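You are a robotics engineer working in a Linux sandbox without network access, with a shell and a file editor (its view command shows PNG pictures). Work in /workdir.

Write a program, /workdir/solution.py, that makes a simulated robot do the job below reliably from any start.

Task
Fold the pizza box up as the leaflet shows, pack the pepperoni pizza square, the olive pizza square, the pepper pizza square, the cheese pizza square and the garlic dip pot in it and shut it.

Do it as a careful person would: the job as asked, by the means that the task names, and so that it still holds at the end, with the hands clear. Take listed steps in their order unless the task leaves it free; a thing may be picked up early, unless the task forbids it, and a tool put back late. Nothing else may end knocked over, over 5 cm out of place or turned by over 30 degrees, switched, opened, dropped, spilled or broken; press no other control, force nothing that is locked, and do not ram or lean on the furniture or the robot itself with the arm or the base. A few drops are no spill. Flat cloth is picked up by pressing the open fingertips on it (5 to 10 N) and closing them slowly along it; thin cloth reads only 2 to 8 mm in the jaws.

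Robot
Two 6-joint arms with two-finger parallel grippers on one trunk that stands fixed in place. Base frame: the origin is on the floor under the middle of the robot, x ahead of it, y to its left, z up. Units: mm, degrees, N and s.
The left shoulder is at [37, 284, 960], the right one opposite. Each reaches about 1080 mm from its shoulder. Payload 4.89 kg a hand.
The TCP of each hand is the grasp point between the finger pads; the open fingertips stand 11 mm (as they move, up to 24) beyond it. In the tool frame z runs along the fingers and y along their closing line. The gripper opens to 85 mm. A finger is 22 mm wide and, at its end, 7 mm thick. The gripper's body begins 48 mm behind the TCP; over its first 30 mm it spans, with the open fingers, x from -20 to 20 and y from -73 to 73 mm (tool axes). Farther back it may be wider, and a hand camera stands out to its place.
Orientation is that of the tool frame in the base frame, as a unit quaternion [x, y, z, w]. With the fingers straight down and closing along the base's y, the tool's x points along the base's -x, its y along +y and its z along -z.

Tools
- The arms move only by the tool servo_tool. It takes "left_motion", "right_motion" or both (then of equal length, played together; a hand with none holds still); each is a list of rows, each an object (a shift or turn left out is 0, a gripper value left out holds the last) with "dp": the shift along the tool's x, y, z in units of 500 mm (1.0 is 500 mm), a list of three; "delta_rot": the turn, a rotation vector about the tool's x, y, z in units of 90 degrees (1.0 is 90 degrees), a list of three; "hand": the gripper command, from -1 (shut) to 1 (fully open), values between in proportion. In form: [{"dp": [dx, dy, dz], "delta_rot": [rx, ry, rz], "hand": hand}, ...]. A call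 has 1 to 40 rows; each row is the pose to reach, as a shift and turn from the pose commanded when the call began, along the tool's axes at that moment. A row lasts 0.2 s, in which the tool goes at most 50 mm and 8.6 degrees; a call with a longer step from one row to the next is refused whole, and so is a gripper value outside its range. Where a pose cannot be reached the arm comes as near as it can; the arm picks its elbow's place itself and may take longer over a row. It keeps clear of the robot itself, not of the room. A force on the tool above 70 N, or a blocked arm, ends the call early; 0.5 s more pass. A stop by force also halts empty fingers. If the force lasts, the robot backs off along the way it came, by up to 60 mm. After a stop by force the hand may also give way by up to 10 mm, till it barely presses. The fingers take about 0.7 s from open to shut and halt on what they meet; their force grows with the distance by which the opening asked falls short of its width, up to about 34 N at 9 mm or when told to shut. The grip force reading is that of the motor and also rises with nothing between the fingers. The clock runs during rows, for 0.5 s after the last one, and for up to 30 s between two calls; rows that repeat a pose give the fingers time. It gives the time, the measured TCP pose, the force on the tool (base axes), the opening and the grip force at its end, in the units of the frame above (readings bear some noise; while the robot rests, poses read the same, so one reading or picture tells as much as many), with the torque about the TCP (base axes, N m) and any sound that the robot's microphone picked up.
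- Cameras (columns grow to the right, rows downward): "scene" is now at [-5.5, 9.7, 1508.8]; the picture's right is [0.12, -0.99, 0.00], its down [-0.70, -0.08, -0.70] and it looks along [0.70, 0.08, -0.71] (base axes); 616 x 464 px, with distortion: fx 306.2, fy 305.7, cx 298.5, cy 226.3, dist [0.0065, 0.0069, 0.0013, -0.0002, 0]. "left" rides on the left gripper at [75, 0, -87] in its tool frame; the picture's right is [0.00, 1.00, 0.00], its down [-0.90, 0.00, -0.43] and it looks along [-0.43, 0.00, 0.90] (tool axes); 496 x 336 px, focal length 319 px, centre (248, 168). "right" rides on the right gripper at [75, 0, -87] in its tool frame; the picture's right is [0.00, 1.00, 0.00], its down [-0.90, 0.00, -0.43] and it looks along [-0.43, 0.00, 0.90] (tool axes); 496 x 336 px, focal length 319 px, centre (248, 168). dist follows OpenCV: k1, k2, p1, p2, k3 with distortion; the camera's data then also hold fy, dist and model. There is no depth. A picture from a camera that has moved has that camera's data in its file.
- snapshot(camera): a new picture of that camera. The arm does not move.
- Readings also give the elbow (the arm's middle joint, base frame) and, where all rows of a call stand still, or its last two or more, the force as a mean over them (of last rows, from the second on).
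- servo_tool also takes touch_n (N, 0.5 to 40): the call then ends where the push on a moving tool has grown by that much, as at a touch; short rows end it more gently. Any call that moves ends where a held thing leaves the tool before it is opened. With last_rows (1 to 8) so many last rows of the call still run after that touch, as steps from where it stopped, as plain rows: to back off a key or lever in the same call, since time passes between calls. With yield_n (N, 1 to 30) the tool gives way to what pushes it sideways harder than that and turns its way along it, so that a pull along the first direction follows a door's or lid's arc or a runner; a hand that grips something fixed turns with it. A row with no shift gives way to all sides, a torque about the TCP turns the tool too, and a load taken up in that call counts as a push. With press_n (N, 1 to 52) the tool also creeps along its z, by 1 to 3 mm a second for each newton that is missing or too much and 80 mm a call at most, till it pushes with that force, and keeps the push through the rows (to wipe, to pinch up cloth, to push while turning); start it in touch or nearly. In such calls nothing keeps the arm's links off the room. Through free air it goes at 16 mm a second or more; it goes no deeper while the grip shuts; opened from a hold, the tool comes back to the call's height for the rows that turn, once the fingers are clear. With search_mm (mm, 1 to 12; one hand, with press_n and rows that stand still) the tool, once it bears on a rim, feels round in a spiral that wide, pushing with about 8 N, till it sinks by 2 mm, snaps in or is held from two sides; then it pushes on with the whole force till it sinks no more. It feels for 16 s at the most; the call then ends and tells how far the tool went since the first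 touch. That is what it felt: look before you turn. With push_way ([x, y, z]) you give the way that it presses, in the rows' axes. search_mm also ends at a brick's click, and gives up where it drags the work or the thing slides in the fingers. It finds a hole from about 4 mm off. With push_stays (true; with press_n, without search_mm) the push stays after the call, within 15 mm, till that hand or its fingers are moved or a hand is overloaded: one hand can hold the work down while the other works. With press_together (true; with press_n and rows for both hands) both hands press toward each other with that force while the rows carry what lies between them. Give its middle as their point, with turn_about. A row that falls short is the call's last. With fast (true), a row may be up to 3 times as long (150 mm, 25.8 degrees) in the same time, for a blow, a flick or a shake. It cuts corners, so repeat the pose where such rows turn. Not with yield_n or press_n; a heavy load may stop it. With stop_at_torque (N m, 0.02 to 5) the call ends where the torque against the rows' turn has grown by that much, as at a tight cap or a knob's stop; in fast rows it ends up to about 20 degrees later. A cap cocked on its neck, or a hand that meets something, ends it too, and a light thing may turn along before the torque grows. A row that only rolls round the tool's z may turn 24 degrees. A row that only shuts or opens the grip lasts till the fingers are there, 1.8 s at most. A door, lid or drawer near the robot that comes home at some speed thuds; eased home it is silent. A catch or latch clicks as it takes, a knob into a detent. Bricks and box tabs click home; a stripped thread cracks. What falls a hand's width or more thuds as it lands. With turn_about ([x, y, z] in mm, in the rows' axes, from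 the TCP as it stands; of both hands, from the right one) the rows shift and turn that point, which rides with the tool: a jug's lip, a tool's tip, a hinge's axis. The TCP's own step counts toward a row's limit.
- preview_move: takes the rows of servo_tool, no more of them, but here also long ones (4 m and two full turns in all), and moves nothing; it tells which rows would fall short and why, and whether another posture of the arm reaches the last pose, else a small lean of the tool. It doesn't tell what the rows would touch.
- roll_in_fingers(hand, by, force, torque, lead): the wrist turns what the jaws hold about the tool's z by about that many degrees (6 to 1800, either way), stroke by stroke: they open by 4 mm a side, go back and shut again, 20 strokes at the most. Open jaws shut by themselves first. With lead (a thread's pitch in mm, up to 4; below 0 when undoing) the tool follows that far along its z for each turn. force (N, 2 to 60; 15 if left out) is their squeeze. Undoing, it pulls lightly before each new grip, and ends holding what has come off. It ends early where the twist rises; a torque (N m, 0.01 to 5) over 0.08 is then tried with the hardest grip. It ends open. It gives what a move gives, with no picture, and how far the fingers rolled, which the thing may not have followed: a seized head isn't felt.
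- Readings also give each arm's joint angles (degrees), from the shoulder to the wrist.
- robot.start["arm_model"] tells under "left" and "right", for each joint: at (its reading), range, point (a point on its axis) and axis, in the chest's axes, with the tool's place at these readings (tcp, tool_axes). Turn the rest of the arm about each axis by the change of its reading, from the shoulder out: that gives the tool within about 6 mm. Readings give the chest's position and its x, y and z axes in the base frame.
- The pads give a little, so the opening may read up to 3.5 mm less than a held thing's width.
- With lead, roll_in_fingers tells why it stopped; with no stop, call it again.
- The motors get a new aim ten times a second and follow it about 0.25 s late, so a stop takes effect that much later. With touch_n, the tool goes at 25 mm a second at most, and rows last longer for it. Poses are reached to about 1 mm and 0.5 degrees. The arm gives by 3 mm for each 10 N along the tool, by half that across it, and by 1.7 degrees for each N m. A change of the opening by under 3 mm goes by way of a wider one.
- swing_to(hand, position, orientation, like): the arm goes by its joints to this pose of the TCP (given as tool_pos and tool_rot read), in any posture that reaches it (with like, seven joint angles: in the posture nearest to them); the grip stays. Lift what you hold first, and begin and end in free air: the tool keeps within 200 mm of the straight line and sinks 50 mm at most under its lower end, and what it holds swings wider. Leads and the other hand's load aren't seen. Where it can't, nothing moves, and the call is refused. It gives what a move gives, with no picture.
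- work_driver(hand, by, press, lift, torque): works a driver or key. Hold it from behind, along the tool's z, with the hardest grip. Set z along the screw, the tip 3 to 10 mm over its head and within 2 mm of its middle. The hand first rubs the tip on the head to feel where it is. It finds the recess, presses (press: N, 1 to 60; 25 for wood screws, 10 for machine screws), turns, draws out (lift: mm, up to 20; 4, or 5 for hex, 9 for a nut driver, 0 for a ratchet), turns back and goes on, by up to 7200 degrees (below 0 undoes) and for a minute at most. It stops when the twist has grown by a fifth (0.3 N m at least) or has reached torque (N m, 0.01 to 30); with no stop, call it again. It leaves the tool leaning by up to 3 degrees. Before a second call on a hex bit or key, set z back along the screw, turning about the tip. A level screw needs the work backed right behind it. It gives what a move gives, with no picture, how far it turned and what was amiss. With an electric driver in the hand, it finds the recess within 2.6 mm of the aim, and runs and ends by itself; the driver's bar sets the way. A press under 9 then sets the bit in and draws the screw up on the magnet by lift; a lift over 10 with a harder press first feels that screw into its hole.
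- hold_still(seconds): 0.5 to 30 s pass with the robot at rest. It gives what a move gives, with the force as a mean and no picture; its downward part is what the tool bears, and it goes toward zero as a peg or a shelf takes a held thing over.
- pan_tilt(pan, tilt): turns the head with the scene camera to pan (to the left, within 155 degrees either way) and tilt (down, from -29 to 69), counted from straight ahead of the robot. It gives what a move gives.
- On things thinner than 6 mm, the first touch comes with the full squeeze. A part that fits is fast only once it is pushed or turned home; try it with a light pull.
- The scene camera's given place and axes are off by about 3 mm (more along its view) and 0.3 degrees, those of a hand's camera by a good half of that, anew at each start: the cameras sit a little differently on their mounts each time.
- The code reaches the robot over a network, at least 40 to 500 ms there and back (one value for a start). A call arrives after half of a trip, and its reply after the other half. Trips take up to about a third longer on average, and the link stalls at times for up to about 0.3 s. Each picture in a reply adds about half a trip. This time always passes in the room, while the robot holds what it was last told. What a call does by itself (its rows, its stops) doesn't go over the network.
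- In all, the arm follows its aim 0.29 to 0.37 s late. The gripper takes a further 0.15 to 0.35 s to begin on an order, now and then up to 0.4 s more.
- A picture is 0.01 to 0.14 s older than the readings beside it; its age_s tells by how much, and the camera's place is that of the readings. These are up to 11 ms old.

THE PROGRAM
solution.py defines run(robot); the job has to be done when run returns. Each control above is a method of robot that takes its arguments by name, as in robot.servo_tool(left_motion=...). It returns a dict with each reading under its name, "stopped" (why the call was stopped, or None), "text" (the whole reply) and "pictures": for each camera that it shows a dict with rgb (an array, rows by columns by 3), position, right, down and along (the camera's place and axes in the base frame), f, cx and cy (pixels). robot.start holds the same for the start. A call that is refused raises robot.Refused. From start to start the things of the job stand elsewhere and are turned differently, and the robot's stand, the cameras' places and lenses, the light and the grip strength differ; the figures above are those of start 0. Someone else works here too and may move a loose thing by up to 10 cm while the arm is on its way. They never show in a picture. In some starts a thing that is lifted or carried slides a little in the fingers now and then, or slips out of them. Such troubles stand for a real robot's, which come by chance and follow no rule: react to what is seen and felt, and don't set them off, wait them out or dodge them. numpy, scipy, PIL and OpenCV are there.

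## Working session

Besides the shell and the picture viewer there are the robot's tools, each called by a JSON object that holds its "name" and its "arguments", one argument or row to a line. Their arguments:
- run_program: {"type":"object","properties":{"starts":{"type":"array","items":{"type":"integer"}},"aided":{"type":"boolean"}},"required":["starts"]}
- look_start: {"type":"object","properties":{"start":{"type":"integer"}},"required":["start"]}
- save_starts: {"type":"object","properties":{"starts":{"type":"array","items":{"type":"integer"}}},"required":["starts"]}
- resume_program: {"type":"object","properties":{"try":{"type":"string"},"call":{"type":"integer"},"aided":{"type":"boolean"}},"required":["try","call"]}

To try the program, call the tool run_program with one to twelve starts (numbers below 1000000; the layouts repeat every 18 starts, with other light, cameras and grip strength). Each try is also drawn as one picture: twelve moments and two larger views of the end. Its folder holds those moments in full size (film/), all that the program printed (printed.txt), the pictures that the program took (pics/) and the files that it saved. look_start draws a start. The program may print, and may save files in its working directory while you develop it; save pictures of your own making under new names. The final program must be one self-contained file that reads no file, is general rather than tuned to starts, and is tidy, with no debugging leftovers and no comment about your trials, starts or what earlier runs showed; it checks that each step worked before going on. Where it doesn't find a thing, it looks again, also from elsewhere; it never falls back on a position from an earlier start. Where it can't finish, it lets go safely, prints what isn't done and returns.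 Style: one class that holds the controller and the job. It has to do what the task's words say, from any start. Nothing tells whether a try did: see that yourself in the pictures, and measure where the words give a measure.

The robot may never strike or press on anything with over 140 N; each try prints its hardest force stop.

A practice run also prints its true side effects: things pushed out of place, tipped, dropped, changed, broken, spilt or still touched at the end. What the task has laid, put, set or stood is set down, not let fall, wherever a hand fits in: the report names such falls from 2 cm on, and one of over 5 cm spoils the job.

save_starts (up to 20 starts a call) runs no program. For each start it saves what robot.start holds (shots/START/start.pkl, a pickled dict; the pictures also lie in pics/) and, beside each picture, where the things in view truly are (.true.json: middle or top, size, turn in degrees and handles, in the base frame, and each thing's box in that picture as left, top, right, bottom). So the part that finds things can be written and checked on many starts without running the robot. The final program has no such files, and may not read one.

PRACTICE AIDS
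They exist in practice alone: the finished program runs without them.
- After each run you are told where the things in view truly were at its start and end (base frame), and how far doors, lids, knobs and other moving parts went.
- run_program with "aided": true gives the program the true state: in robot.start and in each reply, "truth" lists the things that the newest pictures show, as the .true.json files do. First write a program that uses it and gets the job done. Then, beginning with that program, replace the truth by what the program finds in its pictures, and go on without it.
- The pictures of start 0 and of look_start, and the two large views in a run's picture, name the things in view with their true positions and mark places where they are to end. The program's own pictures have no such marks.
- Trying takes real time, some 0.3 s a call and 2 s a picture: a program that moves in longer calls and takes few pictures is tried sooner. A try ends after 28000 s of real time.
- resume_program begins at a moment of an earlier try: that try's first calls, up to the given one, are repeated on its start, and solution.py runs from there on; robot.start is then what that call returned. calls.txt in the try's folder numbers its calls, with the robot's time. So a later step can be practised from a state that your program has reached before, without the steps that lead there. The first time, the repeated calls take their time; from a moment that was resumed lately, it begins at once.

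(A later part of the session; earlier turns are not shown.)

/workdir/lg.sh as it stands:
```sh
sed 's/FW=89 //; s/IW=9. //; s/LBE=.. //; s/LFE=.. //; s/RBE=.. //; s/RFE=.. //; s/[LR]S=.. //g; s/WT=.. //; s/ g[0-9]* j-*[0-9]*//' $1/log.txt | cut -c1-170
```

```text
truly, at the end (base frame, mm): pizza box middle [705.0, 114.0, 741.0], turned 10.0 degrees; pepperoni pizza square middle [746.0, 173.0, 753.0], turned 10.0 degrees; pizza box inside top [705.0, 116.0, 743.0], turned 10.0 degrees; olive pizza square middle [646.0, 158.0, 753.0], turned 9.0 degrees; pepper pizza square middle [763.0, 78.0, 753.0], turned 10.0 degrees; cheese pizza square middle [662.0, 60.0, 753.0], turned 10.0 degrees; garlic dip pot middle [703.0, 119.0, 753.0], turned -99.0 degrees; pizza box left back ear middle [620.0, 200.0, 766.0], turned to 89.6 degrees (shut 90.0, open 0.0); pizza box back wall middle [688.0, 216.0, 766.0], turned to 87.5 degrees (shut 90.0, open 0.0)
truly, parts that move: pizza box left back ear turns from 90 (shut) to 0 (open) degrees: 0 at the start, -21.2 to 161.9 on the way, 89.6 at the end; pizza box back wall turns from 90 (shut) to 0 (open) degrees: -0 at the start, -0 to 90.5 on the way, 87.5 at the end; pizza box left side turns from 90 (shut) to 0 (open) degrees: 0 at the start, 0 to 143.9 on the way, 89.6 at the end; pizza box left lid wing turns from 90 (shut) to 0 (open) degrees: 0 at the start, -0.1 to 171.9 on the way, 96.2 at the end; pizza box lid turns from 90 (shut) to 0 (open) degrees: -0 at the start, -0.3 to 94.4 on the way, 94.4 at the end; pizza box right back ear turns from 90 (shut) to 0 (open) degrees: 0 at the start, -24.9 to 163 on the way, 89.6 at the end; pizza box right side turns from 90 (shut) to 0 (open) degrees: 0 at the start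, 0 to 145.3 on the way, 89.6 at the end; pizza box left front ear turns from 90 (shut) to 0 (open) degrees: -0 at the start, -21.2 to 162.5 on the way, 89.6 at the end

start 207: the program ran to its end; ended at 680 s after 359 calls; force stops 0; side effects: none; picture: runs/057_start207/film.png
truly, at the start (base frame, mm): pizza box middle [787.0, 197.0, 741.0], turned 32.0 degrees; pepperoni pizza square middle [883.0, -181.0, 754.0], turned 87.0 degrees; pizza box inside top [786.0, 198.0, 743.0], turned 32.0 degrees; olive pizza square middle [892.0, -93.0, 754.0], turned 82.0 degrees; pepper pizza square middle [783.0, -170.0, 754.0], turned 80.0 degrees; cheese pizza square middle [793.0, -83.0, 754.0], turned 86.0 degrees; garlic dip pot middle [692.0, -116.0, 754.0], turned 84.0 degrees; pizza box back wall middle [721.0, 304.0, 741.0], turned to 0.0 degrees (shut 90.0, open 0.0); pizza box left back ear middle [619.0, 240.0, 741.0], turned to 0.0 degrees (shut 90.0, open 0.0); pizza box lid middle [658.0, 406.0, 741.0], turned to 0.0 degrees (shut 90.0, open 0.0); pizza box left lid wing middle [562.0, 350.0, 741.0], turned to 0.0 degrees (shut 90.0, open 0.0); pizza box right back ear middle [824.0, 366.0, 741.0], turned to 0.0 degrees (shut 90.0, open 0.0); pizza box left side middle [684.0, 133.0, 741.0], turned to 0.0 degrees (shut 90.0, open 0.0); pizza box right lid wing middle [750.0, 467.0, 741.0], turned to 0.0 degrees (shut 90.0, open 0.0); pizza box right side middle [890.0, 260.0, 741.0], turned to 0.0 degrees (shut 90.0, open 0.0); pizza box lid flap middle [597.0, 505.0, 741.0], turned to -0.0 degrees (shut 90.0, open 0.0)
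truly, at the end (base frame, mm): pizza box middle [695.0, 149.0, 741.0], turned 8.0 degrees; pepperoni pizza square middle [740.0, 206.0, 753.0], turned -173.0 degrees; pizza box inside top [695.0, 151.0, 743.0], turned 8.0 degrees; olive pizza square middle [638.0, 192.0, 753.0], turned -172.0 degrees; pepper pizza square middle [751.0, 110.0, 753.0], turned -173.0 degrees; cheese pizza square middle [650.0, 96.0, 753.0], turned -173.0 degrees; garlic dip pot middle [694.0, 151.0, 753.0], turned 66.0 degrees; pizza box left back ear middle [613.0, 238.0, 766.0], turned to 89.6 degrees (shut 90.0, open 0.0); pizza box back wall middle [681.0, 251.0, 766.0], turned to 87.5 degrees (shut 90.0, open 0.0); pizza box left lid wing middle [605.0, 142.0, 767.0], turned to 96.0 degrees (shut 90.0, open 0.0); pizza box left side middle [599.0, 137.0, 766.0], turned to 89.6 degrees (shut 90.0, open 0.0); pizza box right back ear middle [751.0, 256.0, 766.0], turned to 89.6 degrees (shut 90.0, open 0.0)
truly, parts that move: pizza box back wall turns from 90 (shut) to 0 (open) degrees: 0 at the start, 0 to 90.5 on the way, 87.5 at the end; pizza box left back ear turns from 90 (shut) to 0 (open) degrees: 0 at the start, -25.3 to 161.9 on the way, 89.6 at the end; pizza box lid turns from 90 (shut) to 0 (open) degrees: 0 at the start, -0.3 to 94.4 on the way, 94.4 at the end; pizza box left lid wing turns from 90 (shut) to 0 (open) degrees: 0 at the start, -0.4 to 172 on the way, 96 at the end; pizza box right back ear turns from 90 (shut) to 0 (open) degrees: 0 at the start, -26.7 to 164.1 on the way, 89.6 at the end; pizza box left side turns from 90 (shut) to 0 (open) degrees: 0 at the start, 0 to 145.5 on the way, 89.6 at the end; pizza box right lid wing turns from 90 (shut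) to 0 (open) degrees: 0 at the start, 0 to 172 on the way, 96.3 at the end; pizza box right side turns from 90 (shut) to 0 (open) degrees: 0 at the start, 0 to 145.9 on the way, 89.6 at the end

start 208: the program ran to its end; ended at 770 s after 359 calls; force stops 0; side effects: none; picture: runs/057_start208/film.png
truly, at the start (base frame, mm): pizza box middle [717.0, 258.0, 741.0], turned 2.0 degrees; pepperoni pizza square middle [965.0, -190.0, 754.0], turned 78.0 degrees; pizza box inside top [717.0, 260.0, 743.0], turned 2.0 degrees; olive pizza square middle [987.0, -105.0, 754.0], turned 73.0 degrees; pepper pizza square middle [868.0, -165.0, 754.0], turned 71.0 degrees; cheese pizza square middle [890.0, -80.0, 754.0], turned 77.0 degrees; garlic dip pot middle [785.0, -98.0, 754.0], turned 75.0 degrees; pizza box back wall middle [713.0, 384.0, 741.0], turned to -0.0 degrees (shut 90.0, open 0.0); pizza box right side middle [838.0, 262.0, 741.0], turned to 0.0 degrees (shut 90.0, open 0.0); pizza box left side middle [596.0, 254.0, 741.0], turned to 0.0 degrees (shut 90.0, open 0.0); pizza box front wall middle [721.0, 132.0, 741.0], turned to -0.0 degrees (shut 90.0, open 0.0); pizza box right back ear middle [833.0, 387.0, 741.0], turned to 0.0 degrees (shut 90.0, open 0.0); pizza box left back ear middle [593.0, 379.0, 741.0], turned to 0.0 degrees (shut 90.0, open 0.0); pizza box wall top middle [722.0, 105.0, 741.0], turned to 0.0 degrees (shut 90.0, open 0.0); pizza box right front ear middle [842.0, 134.0, 741.0], turned to -0.0 degrees (shut 90.0, open 0.0); pizza box left front ear middle [601.0, 127.0, 741.0], turned to -0.0 degrees (shut 90.0, open 0.0)
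truly, at the end (base frame, mm): pizza box middle [699.0, 173.0, 741.0], turned 8.0 degrees; pepperoni pizza square middle [743.0, 230.0, 753.0], turned -174.0 degrees; pizza box inside top [699.0, 174.0, 743.0], turned 8.0 degrees; olive pizza square middle [643.0, 217.0, 753.0], turned -172.0 degrees; pepper pizza square middle [755.0, 135.0, 753.0], turned -172.0 degrees; cheese pizza square middle [654.0, 119.0, 753.0], turned -172.0 degrees; garlic dip pot middle [697.0, 177.0, 753.0], turned 60.0 degrees; pizza box left back ear middle [617.0, 261.0, 766.0], turned to 89.6 degrees (shut 90.0, open 0.0); pizza box back wall middle [686.0, 274.0, 766.0], turned to 87.5 degrees (shut 90.0, open 0.0); pizza box left lid wing middle [609.0, 165.0, 767.0], turned to 95.0 degrees (shut 90.0, open 0.0); pizza box left side middle [603.0, 160.0, 766.0], turned to 89.6 degrees (shut 90.0, open 0.0); pizza box lid middle [698.0, 180.0, 786.0], turned to 94.4 degrees (shut 90.0, open 0.0); pizza box right back ear middle [755.0, 279.0, 766.0], turned to 89.6 degrees (shut 90.0, open 0.0)
truly, parts that move: pizza box back wall turns from 90 (shut) to 0 (open) degrees: -0 at the start, -0 to 90.5 on the way, 87.5 at the end; pizza box right side turns from 90 (shut) to 0 (open) degrees: 0 at the start, 0 to 145.3 on the way, 89.6 at the end; pizza box left side turns from 90 (shut) to 0 (open) degrees: 0 at the start, 0 to 145.5 on the way, 89.6 at the end; pizza box front wall turns from 90 (shut) to 0 (open) degrees: -0 at the start, -0.1 to 92.2 on the way, 89.5 at the end; pizza box right back ear turns from 90 (shut) to 0 (open) degrees: 0 at the start, -25 to 165.4 on the way, 89.6 at the end; pizza box left back ear turns from 90 (shut) to 0 (open) degrees: 0 at the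 start, -25.5 to 162.2 on the way, 89.6 at the end; pizza box wall top turns from 90 (shut) to 0 (open) degrees: 0 at the start, 0 to 85.7 on the way, 85.6 at the end; pizza box right front ear turns from 90 (shut) to 0 (open) degrees: -0 at the start, -25 to 161.1 on the way, 89.6 at the end

start 209: the program ran to its end; ended at 698 s after 354 calls; force stops 0; side effects: none; picture: runs/057_start209/film.png
truly, at the start (base frame, mm): pizza box middle [786.0, 144.0, 741.0], turned -6.0 degrees; pepperoni pizza square middle [851.0, -191.0, 754.0], turned -82.0 degrees; pizza box inside top [786.0, 146.0, 743.0], turned -6.0 degrees; olive pizza square middle [859.0, -279.0, 754.0], turned -87.0 degrees; pepper pizza square middle [951.0, -183.0, 754.0], turned -89.0 degrees; cheese pizza square middle [958.0, -270.0, 754.0], turned -83.0 degrees; garlic dip pot middle [1051.0, -218.0, 754.0], turned -85.0 degrees; pizza box left side middle [666.0, 158.0, 741.0], turned to 0.0 degrees (shut 90.0, open 0.0); pizza box left back ear middle [680.0, 282.0, 741.0], turned to 0.0 degrees (shut 90.0, open 0.0); pizza box left front ear middle [652.0, 31.0, 741.0], turned to -0.0 degrees (shut 90.0, open 0.0); pizza box left lid wing middle [703.0, 405.0, 741.0], turned to 0.0 degrees (shut 90.0, open 0.0); pizza box back wall middle [800.0, 269.0, 741.0], turned to -0.0 degrees (shut 90.0, open 0.0); baking tray middle [951.0, -227.0, 744.0], turned -85.0 degrees; pizza box front wall middle [772.0, 19.0, 741.0], turned to -0.0 degrees (shut 90.0, open 0.0)
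truly, at the end (base frame, mm): pizza box middle [697.0, 28.0, 741.0], turned 7.0 degrees; pepperoni pizza square middle [741.0, 85.0, 753.0], turned 6.0 degrees; pizza box inside top [697.0, 29.0, 743.0], turned 7.0 degrees; olive pizza square middle [640.0, 72.0, 753.0], turned 7.0 degrees; pepper pizza square middle [754.0, -10.0, 753.0], turned 7.0 degrees; cheese pizza square middle [652.0, -26.0, 753.0], turned 7.0 degrees; garlic dip pot middle [695.0, 31.0, 753.0], turned -89.0 degrees
truly, parts that move: pizza box left side turns from 90 (shut) to 0 (open) degrees: 0 at the start, 0 to 144.3 on the way, 89.6 at the end; pizza box left back ear turns from 90 (shut) to 0 (open) degrees: 0 at the start, -22.4 to 162.6 on the way, 89.6 at the end; pizza box left front ear turns from 90 (shut) to 0 (open) degrees: -0 at the start, -22.5 to 163.7 on the way, 89.6 at the end; pizza box left lid wing turns from 90 (shut) to 0 (open) degrees: 0 at the start, -0.1 to 172 on the way, 96.1 at the end; pizza box back wall turns from 90 (shut) to 0 (open) degrees: -0 at the start, -0 to 90.5 on the way, 87.5 at the end; pizza box front wall turns from 90 (shut) to 0 (open) degrees: -0 at the start, -0.1 to 93.3 on the way, 89.4 at the end; pizza box right side turns from 90 (shut) to 0 (open) degrees: 0 at the start, 0 to 144.5 on the way, 89.6 at the end; pizza box right back ear turns from 90 (shut) to 0 (open) degrees: 0 at the start, -22.8 to 163.3 on the way, 89.6 at the end

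start 210: the program ran to its end; ended at 700 s after 355 calls; force stops 0; side effects: none; picture: runs/057_start210/film.png
truly, at the start (base frame, mm): pizza box middle [702.0, 177.0, 741.0], turned -35.0 degrees; pepperoni pizza square middle [636.0, -210.0, 754.0], turned 56.0 degrees; pizza box inside top [703.0, 179.0, 743.0], turned -35.0 degrees; olive pizza square middle [688.0, -140.0, 754.0], turned 51.0 degrees; pepper pizza square middle [556.0, -150.0, 754.0], turned 49.0 degrees; cheese pizza square middle [608.0, -80.0, 754.0], turned 55.0 degrees; garlic dip pot middle [505.0, -57.0, 754.0], turned 53.0 degrees; pizza box left side middle [604.0, 247.0, 741.0], turned to 0.0 degrees (shut 90.0, open 0.0); baking tray middle [584.0, -117.0, 744.0], turned 53.0 degrees; pizza box back wall middle [775.0, 280.0, 741.0], turned to -0.0 degrees (shut 90.0, open 0.0); pizza box left back ear middle [676.0, 349.0, 741.0], turned to 0.0 degrees (shut 90.0, open 0.0); pizza box front wall middle [630.0, 75.0, 741.0], turned to -0.0 degrees (shut 90.0, open 0.0); pizza box left front ear middle [530.0, 143.0, 741.0], turned to -0.0 degrees (shut 90.0, open 0.0); pizza box right side middle [801.0, 108.0, 741.0], turned to 0.0 degrees (shut 90.0, open 0.0); pizza box right back ear middle [873.0, 210.0, 741.0], turned to 0.0 degrees (shut 90.0, open 0.0); pizza box wall top middle [614.0, 52.0, 741.0], turned to 0.0 degrees (shut 90.0, open 0.0)
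truly, at the end (base frame, mm): pizza box middle [670.0, 204.0, 741.0], turned 6.0 degrees; pepperoni pizza square middle [715.0, 259.0, 753.0], turned -175.0 degrees; pizza box inside top [670.0, 205.0, 743.0], turned 6.0 degrees; olive pizza square middle [613.0, 247.0, 753.0], turned -173.0 degrees; pepper pizza square middle [726.0, 164.0, 753.0], turned -173.0 degrees; cheese pizza square middle [625.0, 151.0, 753.0], turned -173.0 degrees; garlic dip pot middle [667.0, 206.0, 753.0], turned 20.0 degrees; pizza box left back ear middle [590.0, 294.0, 766.0], turned to 89.6 degrees (shut 90.0, open 0.0); pizza box back wall middle [659.0, 306.0, 766.0], turned to 87.5 degrees (shut 90.0, open 0.0); pizza box left lid wing middle [580.0, 198.0, 767.0], turned to 96.4 degrees (shut 90.0, open 0.0); pizza box left side middle [574.0, 193.0, 766.0], turned to 89.6 degrees (shut 90.0, open 0.0); pizza box lid middle [670.0, 211.0, 786.0], turned to 94.4 degrees (shut 90.0, open 0.0); pizza box right back ear middle [729.0, 309.0, 766.0], turned to 89.6 degrees (shut 90.0, open 0.0)
truly, parts that move: pizza box left side turns from 90 (shut) to 0 (open) degrees: 0 at the start, 0 to 145.5 on the way, 89.6 at the end; pizza box back wall turns from 90 (shut) to 0 (open) degrees: -0 at the start, -0.1 to 90.5 on the way, 87.5 at the end; pizza box left back ear turns from 90 (shut) to 0 (open) degrees: 0 at the start, -25.7 to 161.7 on the way, 89.6 at the end; pizza box front wall turns from 90 (shut) to 0 (open) degrees: -0 at the start, -0.2 to 92.6 on the way, 89.4 at the end; pizza box left front ear turns from 90 (shut) to 0 (open) degrees: -0 at the start, -25.7 to 164.2 on the way, 89.6 at the end; pizza box right side turns from 90 (shut) to 0 (open) degrees: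 0 at the start, 0 to 145.1 on the way, 89.6 at the end; pizza box right back ear turns from 90 (shut) to 0 (open) degrees: 0 at the start, -24.5 to 164.5 on the way, 89.6 at the end; pizza box wall top turns from 90 (shut) to 0 (open) degrees: 0 at the start, 0 to 84.9 on the way, 84.3 at the end

start 211: the program ran to its end; ended at 804 s after 355 calls; force stops 0; side effects: none; picture: runs/057_start211/film.png
truly, at the start (base frame, mm): pizza box middle [794.0, 83.0, 741.0], turned 18.0 degrees; pepperoni pizza square middle [949.0, -285.0, 754.0], turned 96.0 degrees; pizza box inside top [794.0, 84.0, 743.0], turned 18.0 degrees; olive pizza square middle [945.0, -197.0, 754.0], turned 91.0 degrees; pepper pizza square middle [849.0, -290.0, 754.0], turned 89.0 degrees; cheese pizza square middle [845.0, -202.0, 754.0], turned 95.0 degrees; garlic dip pot middle [750.0, -251.0, 754.0], turned 93.0 degrees; pizza box left back ear middle [641.0, 165.0, 741.0], turned to 0.0 degrees (shut 90.0, open 0.0); pizza box back wall middle [756.0, 202.0, 741.0], turned to -0.0 degrees (shut 90.0, open 0.0); pizza box left lid wing middle [612.0, 286.0, 741.0], turned to 0.0 degrees (shut 90.0, open 0.0); pizza box lid middle [719.0, 317.0, 741.0], turned to 0.0 degrees (shut 90.0, open 0.0); pizza box left side middle [680.0, 46.0, 741.0], turned to 0.0 degrees (shut 90.0, open 0.0); pizza box right back ear middle [871.0, 239.0, 741.0], turned to 0.0 degrees (shut 90.0, open 0.0); pizza box right lid wing middle [823.0, 354.0, 741.0], turned to 0.0 degrees (shut 90.0, open 0.0); pizza box lid flap middle [683.0, 427.0, 741.0], turned to 0.0 degrees (shut 90.0, open 0.0); pizza box right side middle [909.0, 120.0, 741.0], turned to 0.0 degrees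 (shut 90.0, open 0.0)
truly, at the end (base frame, mm): pizza box middle [694.0, 16.0, 741.0], turned 8.0 degrees; pepperoni pizza square middle [736.0, 74.0, 753.0], turned -172.0 degrees; pizza box inside top [694.0, 17.0, 743.0], turned 8.0 degrees; olive pizza square middle [636.0, 61.0, 753.0], turned -171.0 degrees; pepper pizza square middle [751.0, -21.0, 753.0], turned -172.0 degrees; cheese pizza square middle [649.0, -35.0, 753.0], turned -172.0 degrees; garlic dip pot middle [691.0, 19.0, 753.0], turned 87.0 degrees
truly, parts that move: pizza box left back ear turns from 90 (shut) to 0 (open) degrees: 0 at the start, -20.8 to 164.2 on the way, 89.6 at the end; pizza box back wall turns from 90 (shut) to 0 (open) degrees: -0 at the start, -0 to 90.5 on the way, 87.5 at the end; pizza box left lid wing turns from 90 (shut) to 0 (open) degrees: 0 at the start, 0 to 172 on the way, 96.7 at the end; pizza box lid turns from 90 (shut) to 0 (open) degrees: 0 at the start, -0.3 to 94.4 on the way, 94.4 at the end; pizza box left side turns from 90 (shut) to 0 (open) degrees: 0 at the start, 0 to 143.6 on the way, 89.6 at the end; pizza box right back ear turns from 90 (shut) to 0 (open) degrees: 0 at the start, -21.5 to 163.3 on the way, 89.6 at the end; pizza box right lid wing turns from 90 (shut) to 0 (open) degrees: 0 at the start, -0.1 to 172 on the way, 96.5 at the end; pizza box lid flap turns from 90 (shut) to 0 (open) degrees: 0 at the start, -20.2 to 113.1 on the way, 85.3 at the end
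```

```bash
cd /workdir; sh lg.sh runs/057_start201 | sed -n '/STEP 19/,/Could not/p' | cut -c1-150; sh lg.sh runs/057_start201 | sed -n '/Could not/,$p' | grep "FIT\|tuck_flap" | cut -c1-150; for d in runs/057_*; do echo $d $(grep -m1 "swing_lid:1204" $d/log.txt | sed 's/.*l tip//; s/ e\[.*F/ F/; s/ w.*//') $(grep -m1 "tuck_flap:1210" $d/log.txt | sed 's/.*F/F/; s/ w.*//') $(grep -m1 "tuck_flap:1213 l" $d/log.txt | sed 's/.*l tip//; s/ e\[.*F/ F/; s/ w.*//') $(grep -c "held thing" $d/log.txt); done
```

```text
STEP 19 shut the box call 328
#329 676s park:1264 r tip[-308.5 -503.5  338. ] e[ 1.6 -0.1 -1.2] F[-0.2 -0.2  0.6] w85 
#330 679s locate:527 l tip[  0.4  23.6 218.9] e[ 0.4 -0.4 -1. ] F[ 0.1  0.2 -0.6] w85 
   FIT sl  q=42.8 [700.6 131.5 740.3] 10.7 err[-0.3  0.5  0.3  0.7] LLW=97 L=18 LF=61 RLW=98 WT=89
   FIT sl  q=42.8 [700.6 131.5 740.3] 10.7 err[-0.3  0.5  0.3  0.7] LLW=97 L=18 LF=61 RLW=98 WT=89
   LID 48.5
#333 684s swing_lid:1196 r tip[  -1.4 -139.    34.3] e[-1.3  0.9 -0.1] F[ 0.1  0.6 -0.3] w0 
#334 688s swing_lid:1197 l tip[ -0.1 350.  149.9] e[-0.2 -0.  -0.1] F[ 1.1  0.5 -0.4] w0 
#335 690s swing_lid:1198 l tip[ -0.2 207.8  40.2] e[-0.2  1.4  0.6] F[-0.7 -0.6 -0.3] w0 
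#336 692s swing_lid:1199 r tip[  -0.4 -113.9   34.3] e[-0.3  0.1 -0.1] F[ 1.  -0.7  0.1] w0 
#337 697s swing_lid:1204 l tip[ 0.9 71.3 58.7] e[0.9 0.3 0.2] F[0.  0.8 1.6] w73 
#338 699s tuck_flap:1209 r tip[  -0.  -118.8   89.3] e[-0.  -0.9  0.9] F[0.2 0.1 0. ] w0 
#339 702s tuck_flap:1210 r tip[  0.5 -93.1  75.9] e[ 0.5 -1.1  0.6] F[-1.  -4.   0.4] w0 
#340 706s tuck_flap:1213 l tip[ 1.  74.  49.5] e[0.5 2.8 8.1] F[-0.3  0.7 -1.2] w72 TOUCH
#340 706s tuck_flap:1213 r tip[ -0.2 -96.3  58.2] e[-0.2 23.7 -3.1] F[-0.5 -1.4 -0.1] w0 TOUCH
   FAILED the flap does not go in behind the front wall call 340
Could not shut the box: the flap does not go in behind the front wall.
   FIT sr  q=13.4 [700.1 136.  740.3] 10.7 err[-0.7  1.2  0.3 -0.3] BW=87 LLW=97 L=86 LF=90 RLW=97 WT=89
   FIT sr  q=5.2 [701.5 136.5 740.3] 12.3 err[0.9 1.4 0.3 1.3] BW=87 LLW=97 L=86 LF=90 RLW=97 WT=89
   FIT sr  q=23.5 [700.2 136.  740.3] 10.6 err[-0.6  1.1  0.3 -0.4] LLW=97 L=86 LF=90 RLW=97 WT=89
   FIT sr  q=23.5 [700.2 136.  740.3] 10.6 err[-0.6  1.1  0.3 -0.4] LLW=97 L=86 LF=90 RLW=97 WT=89
#359 748s tuck_flap:1209 r tip[   0.3 -117.5   88.3] e[ 0.3  0.5 -0. ] F[-0.2  0.1  0.3] w0 
#360 750s tuck_flap:1210 r tip[  0.4 -92.6  75.4] e[ 0.5 -0.6  0.1] F[0.  0.8 0.3] w0 
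#361 756s tuck_flap:1213 l tip[ 0.3 71.  42.7] e[0.1 0.  0.8] F[-0.2  0.7  2.4] w73 
#361 756s tuck_flap:1213 r tip[  -0.2 -119.9   61.5] e[-0.2  0.1  0.2] F[-0.1  0.   0.1] w0 
#362 759s tuck_flap:1216 r tip[  -0.4 -119.7   27. ] e[-0.4  0.3 -0.3] F[ 0.2 -0.1 -0.2] w0 
runs/057_start113 [-1.6 68.8 56.5] F[-0.3 1.9 1.5] F[ 0.6 -5.5 1.9] [-1.5 68.4 40.2] F[0.1 0.5 2. ] 1
runs/057_start201 [ 0.9 71.3 58.7] F[0. 0.8 1.6] F[-1. -4. 0.4] [ 1. 74. 49.5] F[-0.3 0.7 -1.2] 0
runs/057_start202 [ 0.6 71. 59. ] F[-0.4 0.2 1.6] F[-0.2 -4.2 0.9] [ 0.4 70.5 42.6] F[-0.3 1.4 4.1] 1
runs/057_start203 [-0.4 71.5 59.2] F[-1. 1.2 0.7] F[-0.2 -3. 2.1] [-0.2 71. 42.3] F[0.2 1. 3. ] 1
runs/057_start204 [ 1.3 70. 58.1] F[-0.1 0.2 1.2] F[-0.6 -3.6 0. ] [ 0.9 69.8 41.1] F[-0.1 0.3 2.5] 0
runs/057_start205 [ 0.1 71.7 57.3] F[0.2 1.2 1.4] F[ 0.4 -4.7 0.7] [-0.5 71.1 41. ] F[-0.5 1.6 2.8] 2
runs/057_start206 [-0.3 71.2 59.3] F[-0. 1.5 0.9] F[ 0.2 -3.6 0.1] [-0. 70.7 42.6] F[0. 0.7 2.8] 2
runs/057_start207 [ 0. 71. 58.5] F[0.4 0.6 1.2] F[-0.8 -4.6 0.9] [ 0.1 71.2 41.5] F[0.8 1. 2.3] 0
runs/057_start208 [ 0.7 69.8 58.9] F[-0.1 0. 0.9] F[ 0.7 -4. 1.4] [ 1.3 69.8 43.1] F[-0.1 1. 3. ] 0
runs/057_start209 [-1.1 70.9 59. ] F[-1.1 1.6 1.6] F[-0.9 -3.3 0.4] [-1.3 70.6 43.4] F[ 0.1 -0.5 3.5] 0
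runs/057_start210 [ 2.7 70.8 58.3] F[0.8 0.4 1.5] F[ 0.6 -4.2 0.8] [ 1.7 70.8 42.3] F[ 0.1 -0. 1.9] 1
runs/057_start211 [ 0.1 72.1 60.4] F[0.1 0.9 1.9] F[-0.4 -2.8 -0.1] [ 0.5 71.1 42.9] F[-0.5 1.6 0.8] 1
```

```bash
cd /workdir && ls && wc -l final.py && sed -n 1,260p final.py
```

```text
__pycache__
b1.pkl
b1.py
b2.py
b3.py
b4.py
d2.py
dev.py
devtail.py
dr.py
dry.py
e1.py
e2.py
e3.py
e4.py
e5.py
e6.py
e7.py
e8.py
e9.py
ed1.py
ed2.py
ed3.py
ed4.py
ed5.py
ed6.py
ed7.py
ed8.py
f1.py
f2.py
f3.py
fd.py
fe.pkl
fe.py
fe2.pkl
fe2.py
final.py
final_v1.py
final_v2.py
final_v3.py
final_v4.py
final_v5.py
final_v6.py
fs.py
g1.py
g2.py
geo.py
job.py
job_aided_ok.py
l1.py
l2.py
lay.py
layouts.pkl
lg.sh
mk.py
off.py
pic.py
pics
r1.py
r2.py
r3.py
r4.py
runs
sheet.py
shots
show.py
solution.py
start0
t1.py
t2.py
t3.py
tr.py
tv.py
v
1302 final.py
"""Fold a pizza box up from its flat blank, pack it and shut it.

Box frame: the origin lies on the table under the middle of the box's floor, u runs across the
blank away from the robot, v along it (front wall at v < 0, lid at v > 0) and z up.
A pose is (TCP position, tool axes, opening of the jaws or None). Units: mm, degrees, N.
"""
import re
from collections import namedtuple
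from functools import cache, partial

import cv2
import numpy as np
from scipy.ndimage import gaussian_filter1d
from scipy.spatial.transform import Rotation

U, V, UP = np.eye(3)
HANDS = ("left", "right")
CAMERAS = ("scene", *HANDS)
ARM_BASE = {"left": np.array([60, 420, 960.0]), "right": np.array([60, -420, 960.0])}
REACH = 800                                   # longest span asked of upper arm and forearm
CAMERA_PLACE = np.array([75, 0, -87.0])       # hand camera, in the tool frame
CAMERA_AXIS = np.array([-0.43, 0, 0.903])
FRONT_CREASE = np.array([-100.5, 1.5])        # (v, z) of the line about which the front wall turns
USUAL_TABLE_HEIGHT = 740.0                    # where the measurement of the height begins
CARD_TONE = np.array([1, -1.35, 0.35], np.float32)    # mix of log colours that ignores shadows

POT = "garlic dip pot"
SLOTS = {"pepperoni pizza square": (51, 51), "olive pizza square": (-51, 51),
         "pepper pizza square": (51, -45), "cheese pizza square": (-51, -45), POT: (0, 3)}

Food = namedtuple("Food", "name top heading")         # middle of its top, heading of its short side


def sin(degrees):
    return np.sin(np.radians(degrees))


def cos(degrees):
    return np.cos(np.radians(degrees))


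def unit(vector):
    return np.asarray(vector, float) / np.linalg.norm(vector, axis=-1, keepdims=True)


def rot(axis, degrees):
    return Rotation.from_rotvec(unit(axis) * degrees, degrees=True).as_matrix()


def turn_between(first, second):
    """Rotation vector, in degrees and in the first frame, that leads to the second frame."""
    return Rotation.from_matrix(first.T @ second).as_rotvec(degrees=True)


def heading(axes):
    return np.degrees(np.arctan2(axes[1, 0], axes[0, 0]))


def frame(z, y):
    """Tool axes with the fingers along z, closing along y."""
    return np.stack([np.cross(y, z), y, z], axis=1).astype(float)


def lean(along=0, roll=0, across=0):
    """Tool axes in the box frame: fingers down and rolled, then tipped toward +v and toward -u."""
    return rot(U, along) @ rot(V, across) @ frame(-UP, V) @ rot(UP, roll)


def tip_length(opening):
    """How far the fingertips stand beyond the TCP."""
    return 24 - 58 * (0.996 - np.sqrt(1 - ((opening / 2 - 5.2) / 58) ** 2))


def stepped(opening):
    """An opening in steps of 4 mm: the jaws would make a smaller change by way of a wider opening."""
    return 4 * round(opening / 4)


def panel_way(angle):
    """Direction (inward, up) of a panel that is folded up by this angle."""
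    return np.array([-cos(angle), sin(angle)])


def refined(stages, parts):
    """A table of stages with each interval divided into so many parts."""
    intervals = [np.linspace(a, b, parts, endpoint=False) for a, b in zip(stages, stages[1:])]
    return np.concatenate(intervals + [stages[-1:]])


def rectangle(half_u, half_v):
    return np.array([(half_u, half_v), (-half_u, half_v), (-half_u, -half_v), (half_u, -half_v)], float)


class PizzaBoxJob:
    """Controller, eyes and job steps. A check that fails raises RuntimeError."""

    def __init__(self, robot):
        self.robot = robot
        self.troubles = (RuntimeError, ValueError, cv2.error, robot.Refused)
        self.now = robot.start
        self.aim = {hand: self.pose(hand) for hand in HANDS}
        self.clicks = 0
        self.holder = None                    # the hand that presses the box onto the table
        self.origin = np.array([0, 0, USUAL_TABLE_HEIGHT])
        self.axes = np.eye(3)
        self.box_seen = False
        self.lid_up = False
        self.panels = self.blank()
        self.bent = dict.fromkeys(self.panels, 0.0)
        self.table_edge = None                # a point on the table's front edge
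        self.table_axes = None
        self.tray = None                      # middle and axes
        self.mounts = {camera: np.zeros(6) for camera in CAMERAS}     # measured shift and turn of each camera
        self.taken_from = None                # while the right hand holds food, the pose at which it took it

    @staticmethod
    def blank():
        """The panels as they lie flat. Name: (parent, point on the crease, its axis, outline)."""
        def both_sides(*half):
            return list(half) + [(-u, v) for u, v in reversed(half)]

        panels = {
            "floor": (None, (0, 0), U, rectangle(96.5, 101.5)),
            "front": ("floor", (0, -101.5), -U, both_sides((96, -101.5), (96, -149.5))),
            "top": ("front", (0, -149.5), -U, both_sides((94, -149.5), (94, -156.3))),
            "inner": ("top", (0, -156.3), -U, both_sides(
                (93.4, -156.3), (90.4, -202.2), (69, -202.2), (69, -205), (36, -205), (36, -202.2))),
            "back": ("floor", (0, 101.5), U, both_sides((96, 101.5), (96, 149.5))),
            "lid": ("back", (0, 149.5), U, both_sides((93, 149.5), (93, 343.8))),
            "flap": ("lid", (0, 342.4), U, both_sides((86.8, 342.4), (75.8, 382.3))),
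        }
        side = np.array([(96.5, -100), (144, -100), (144, 96), (96.5, 96)])
        ear = np.array([(99, 98), (142.2, 98), (142.2, 137), (132, 155.7), (99, 155.7)])
        wing = np.array([(93, 153), (117, 172.3), (131.7, 198.5), (131.7, 320.7), (93, 335.7)])
        for su in (-1, 1):
            panels["side", su] = ("floor", (su * 96.5, 0), -su * V, side * (su, 1))
            panels["wing", su] = ("lid", (su * 92, 0), -su * V, wing * (su, 1))
            for sv in (-1, 1):
                panels["ear", su, sv] = (("side", su), (0, sv * 98 - 2), sv * U, ear * (su, sv) - (0, 2))
        return panels

    @staticmethod
    def check(condition, trouble):
        if not condition:
            raise RuntimeError(trouble)

    # ------------------------------------------------------------------ readings and frames

    def pose(self, hand):
        return np.array(self.now[hand + "_tool_pos"]), Rotation.from_quat(self.now[hand + "_tool_rot"]).as_matrix()

    def force(self, hand):
        """Force on the tool, in the box frame."""
        return self.axes.T @ self.now[hand + "_contact_force"]

    def opening(self, hand):
        return self.now[hand + "_width"]

    def tip(self, hand):
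        """The point between the fingertips, in the box frame."""
        place, tool = self.pose(hand)
        return self.in_box(place + tip_length(self.opening(hand)) * tool[:, 2])

    def in_box(self, points):
        return (points - self.origin) @ self.axes

    def in_base(self, points):
        return self.origin + np.asarray(points, float) @ self.axes.T

    def at(self, tip, tool, opening=0):
        """The pose for a fingertip point and tool axes that are given in the box frame."""
        tool = self.axes @ tool
        return self.in_base(tip) - tip_length(opening) * tool[:, 2], tool, opening

    def shifted(self, hand, shift=(0, 0, 0), opening=None):
        """The commanded pose, moved by a shift that is given in the box frame."""
        return self.aim[hand][0] + self.axes @ shift, self.aim[hand][1], opening

    @staticmethod
    def wrist(hand, place, tool):
        """For a pose: the span of the arm, and the tool's axes were the last joint at zero."""
        joint = place - 242.1 * tool[:, 2] - ARM_BASE[hand]
        offset = np.sign(ARM_BASE[hand][1]) * np.arcsin(133.3 / np.hypot(*joint[:2]))
        swing = np.arctan2(joint[1], joint[0]) + offset
        normal = np.array([-np.sin(swing), np.cos(swing), 0])
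        link = unit(np.cross(tool[:, 2], normal))
        span = np.linalg.norm(np.cross(joint - 100 * link, normal))
        return span, frame(tool[:, 2], np.cross(link, tool[:, 2]))

    def span(self, hand, pose):
        return self.wrist(hand, *pose[:2])[0]

    def reaching(self, hand, point, tool, offset):
        """The tool's axes, leaned as far as it takes to bring the tool's point at that offset to a point."""
        axis = np.cross(point - ARM_BASE[hand], UP)
        for angle in range(0, 50, 3):
            leaned = rot(axis, angle) @ tool
            if self.span(hand, (point - leaned @ offset, leaned)) < REACH:
                break
        return leaned

    def leaned(self, hand, tip, tool):
        """The tool's axes, leaned as far as it takes for the shut fingertips to reach a point, all in the box frame."""
        return self.axes.T @ self.reaching(hand, self.in_base(tip), self.axes @ tool, tip_length(0) * UP)

    def within_reach(self, hand, tip, tools):
        """The first of the tool axes with which the fingertips reach a point, all in the box frame."""
        return next((tool for tool in tools if self.span(hand, self.at(tip, tool)) < REACH), tools[-1])

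    # ------------------------------------------------------------------ motion

    def rows(self, hand, poses, step=45, turn=8, start=None):
        """Rows that lead in straight lines through the poses."""
        place, tool = (start or self.aim[hand])[:2]
        rows = []
        for goal, goal_tool, opening in poses:
            twist = turn_between(tool, goal_tool)
            count = int(np.ceil(max(1, np.linalg.norm(goal - place) / step, np.linalg.norm(twist) / turn)))
            for part in np.arange(1, count + 1) / count:
                partway = Rotation.from_rotvec(twist * part, degrees=True).as_matrix()
                rows.append((place + (goal - place) * part, tool @ partway, opening))
            place, tool = goal, goal_tool
        return rows

    def route(self, hand, poses):
        """Rows through free air that roll the tool the way round which the last joint allows."""
        place, tool = self.aim[hand]
        rows = []
        for goal, goal_tool, opening in poses:
            zero, goal_zero = self.wrist(hand, place, tool)[1], self.wrist(hand, goal, goal_tool)[1]
            roll, goal_roll = heading(zero.T @ tool), heading(goal_zero.T @ goal_tool)
            twist = turn_between(zero, goal_zero)
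            turning = np.linalg.norm(twist + (goal_roll - roll) * UP)
            count = int(np.ceil(max(1, np.linalg.norm(goal - place) / 45, turning / 8)))
            for part in np.arange(1, count + 1) / count:
                partway = zero @ Rotation.from_rotvec(twist * part, degrees=True).as_matrix()
                rolled = partway @ rot(UP, roll + (goal_roll - roll) * part)
                rows.append((place + (goal - place) * part, rolled, opening))
            place, tool = goal, goal_tool
        return rows

    def play(self, motions, **options):
        """Play a list of poses for each hand named. Tells whether the move ended at a touch."""
        while any(motions.values()):
            motions = {hand: self.rows(hand, poses, 48, 8.4) for hand, poses in motions.items()}
            length = max(len(rows) for rows in motions.values())
            motions = {hand: rows + rows[-1:] * (length - len(rows)) for hand, rows in motions.items()}
            self.send({hand: rows[:40] for hand, rows in motions.items()}, options)
            stopped, done = self.now["stopped"], 40
            if stopped and "as was asked" in stopped:
                return True
            if stopped:
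                self.check("held thing left" in stopped, stopped)
                done = int(re.search(r"row (\d+)", stopped).group(1))
                done -= done == length > 1
            self.check("out of reach" not in self.now["text"], "a pose is out of reach")
            motions = {hand: rows[done:] for hand, rows in motions.items()}
        return False

    def send(self, motions, options):
```

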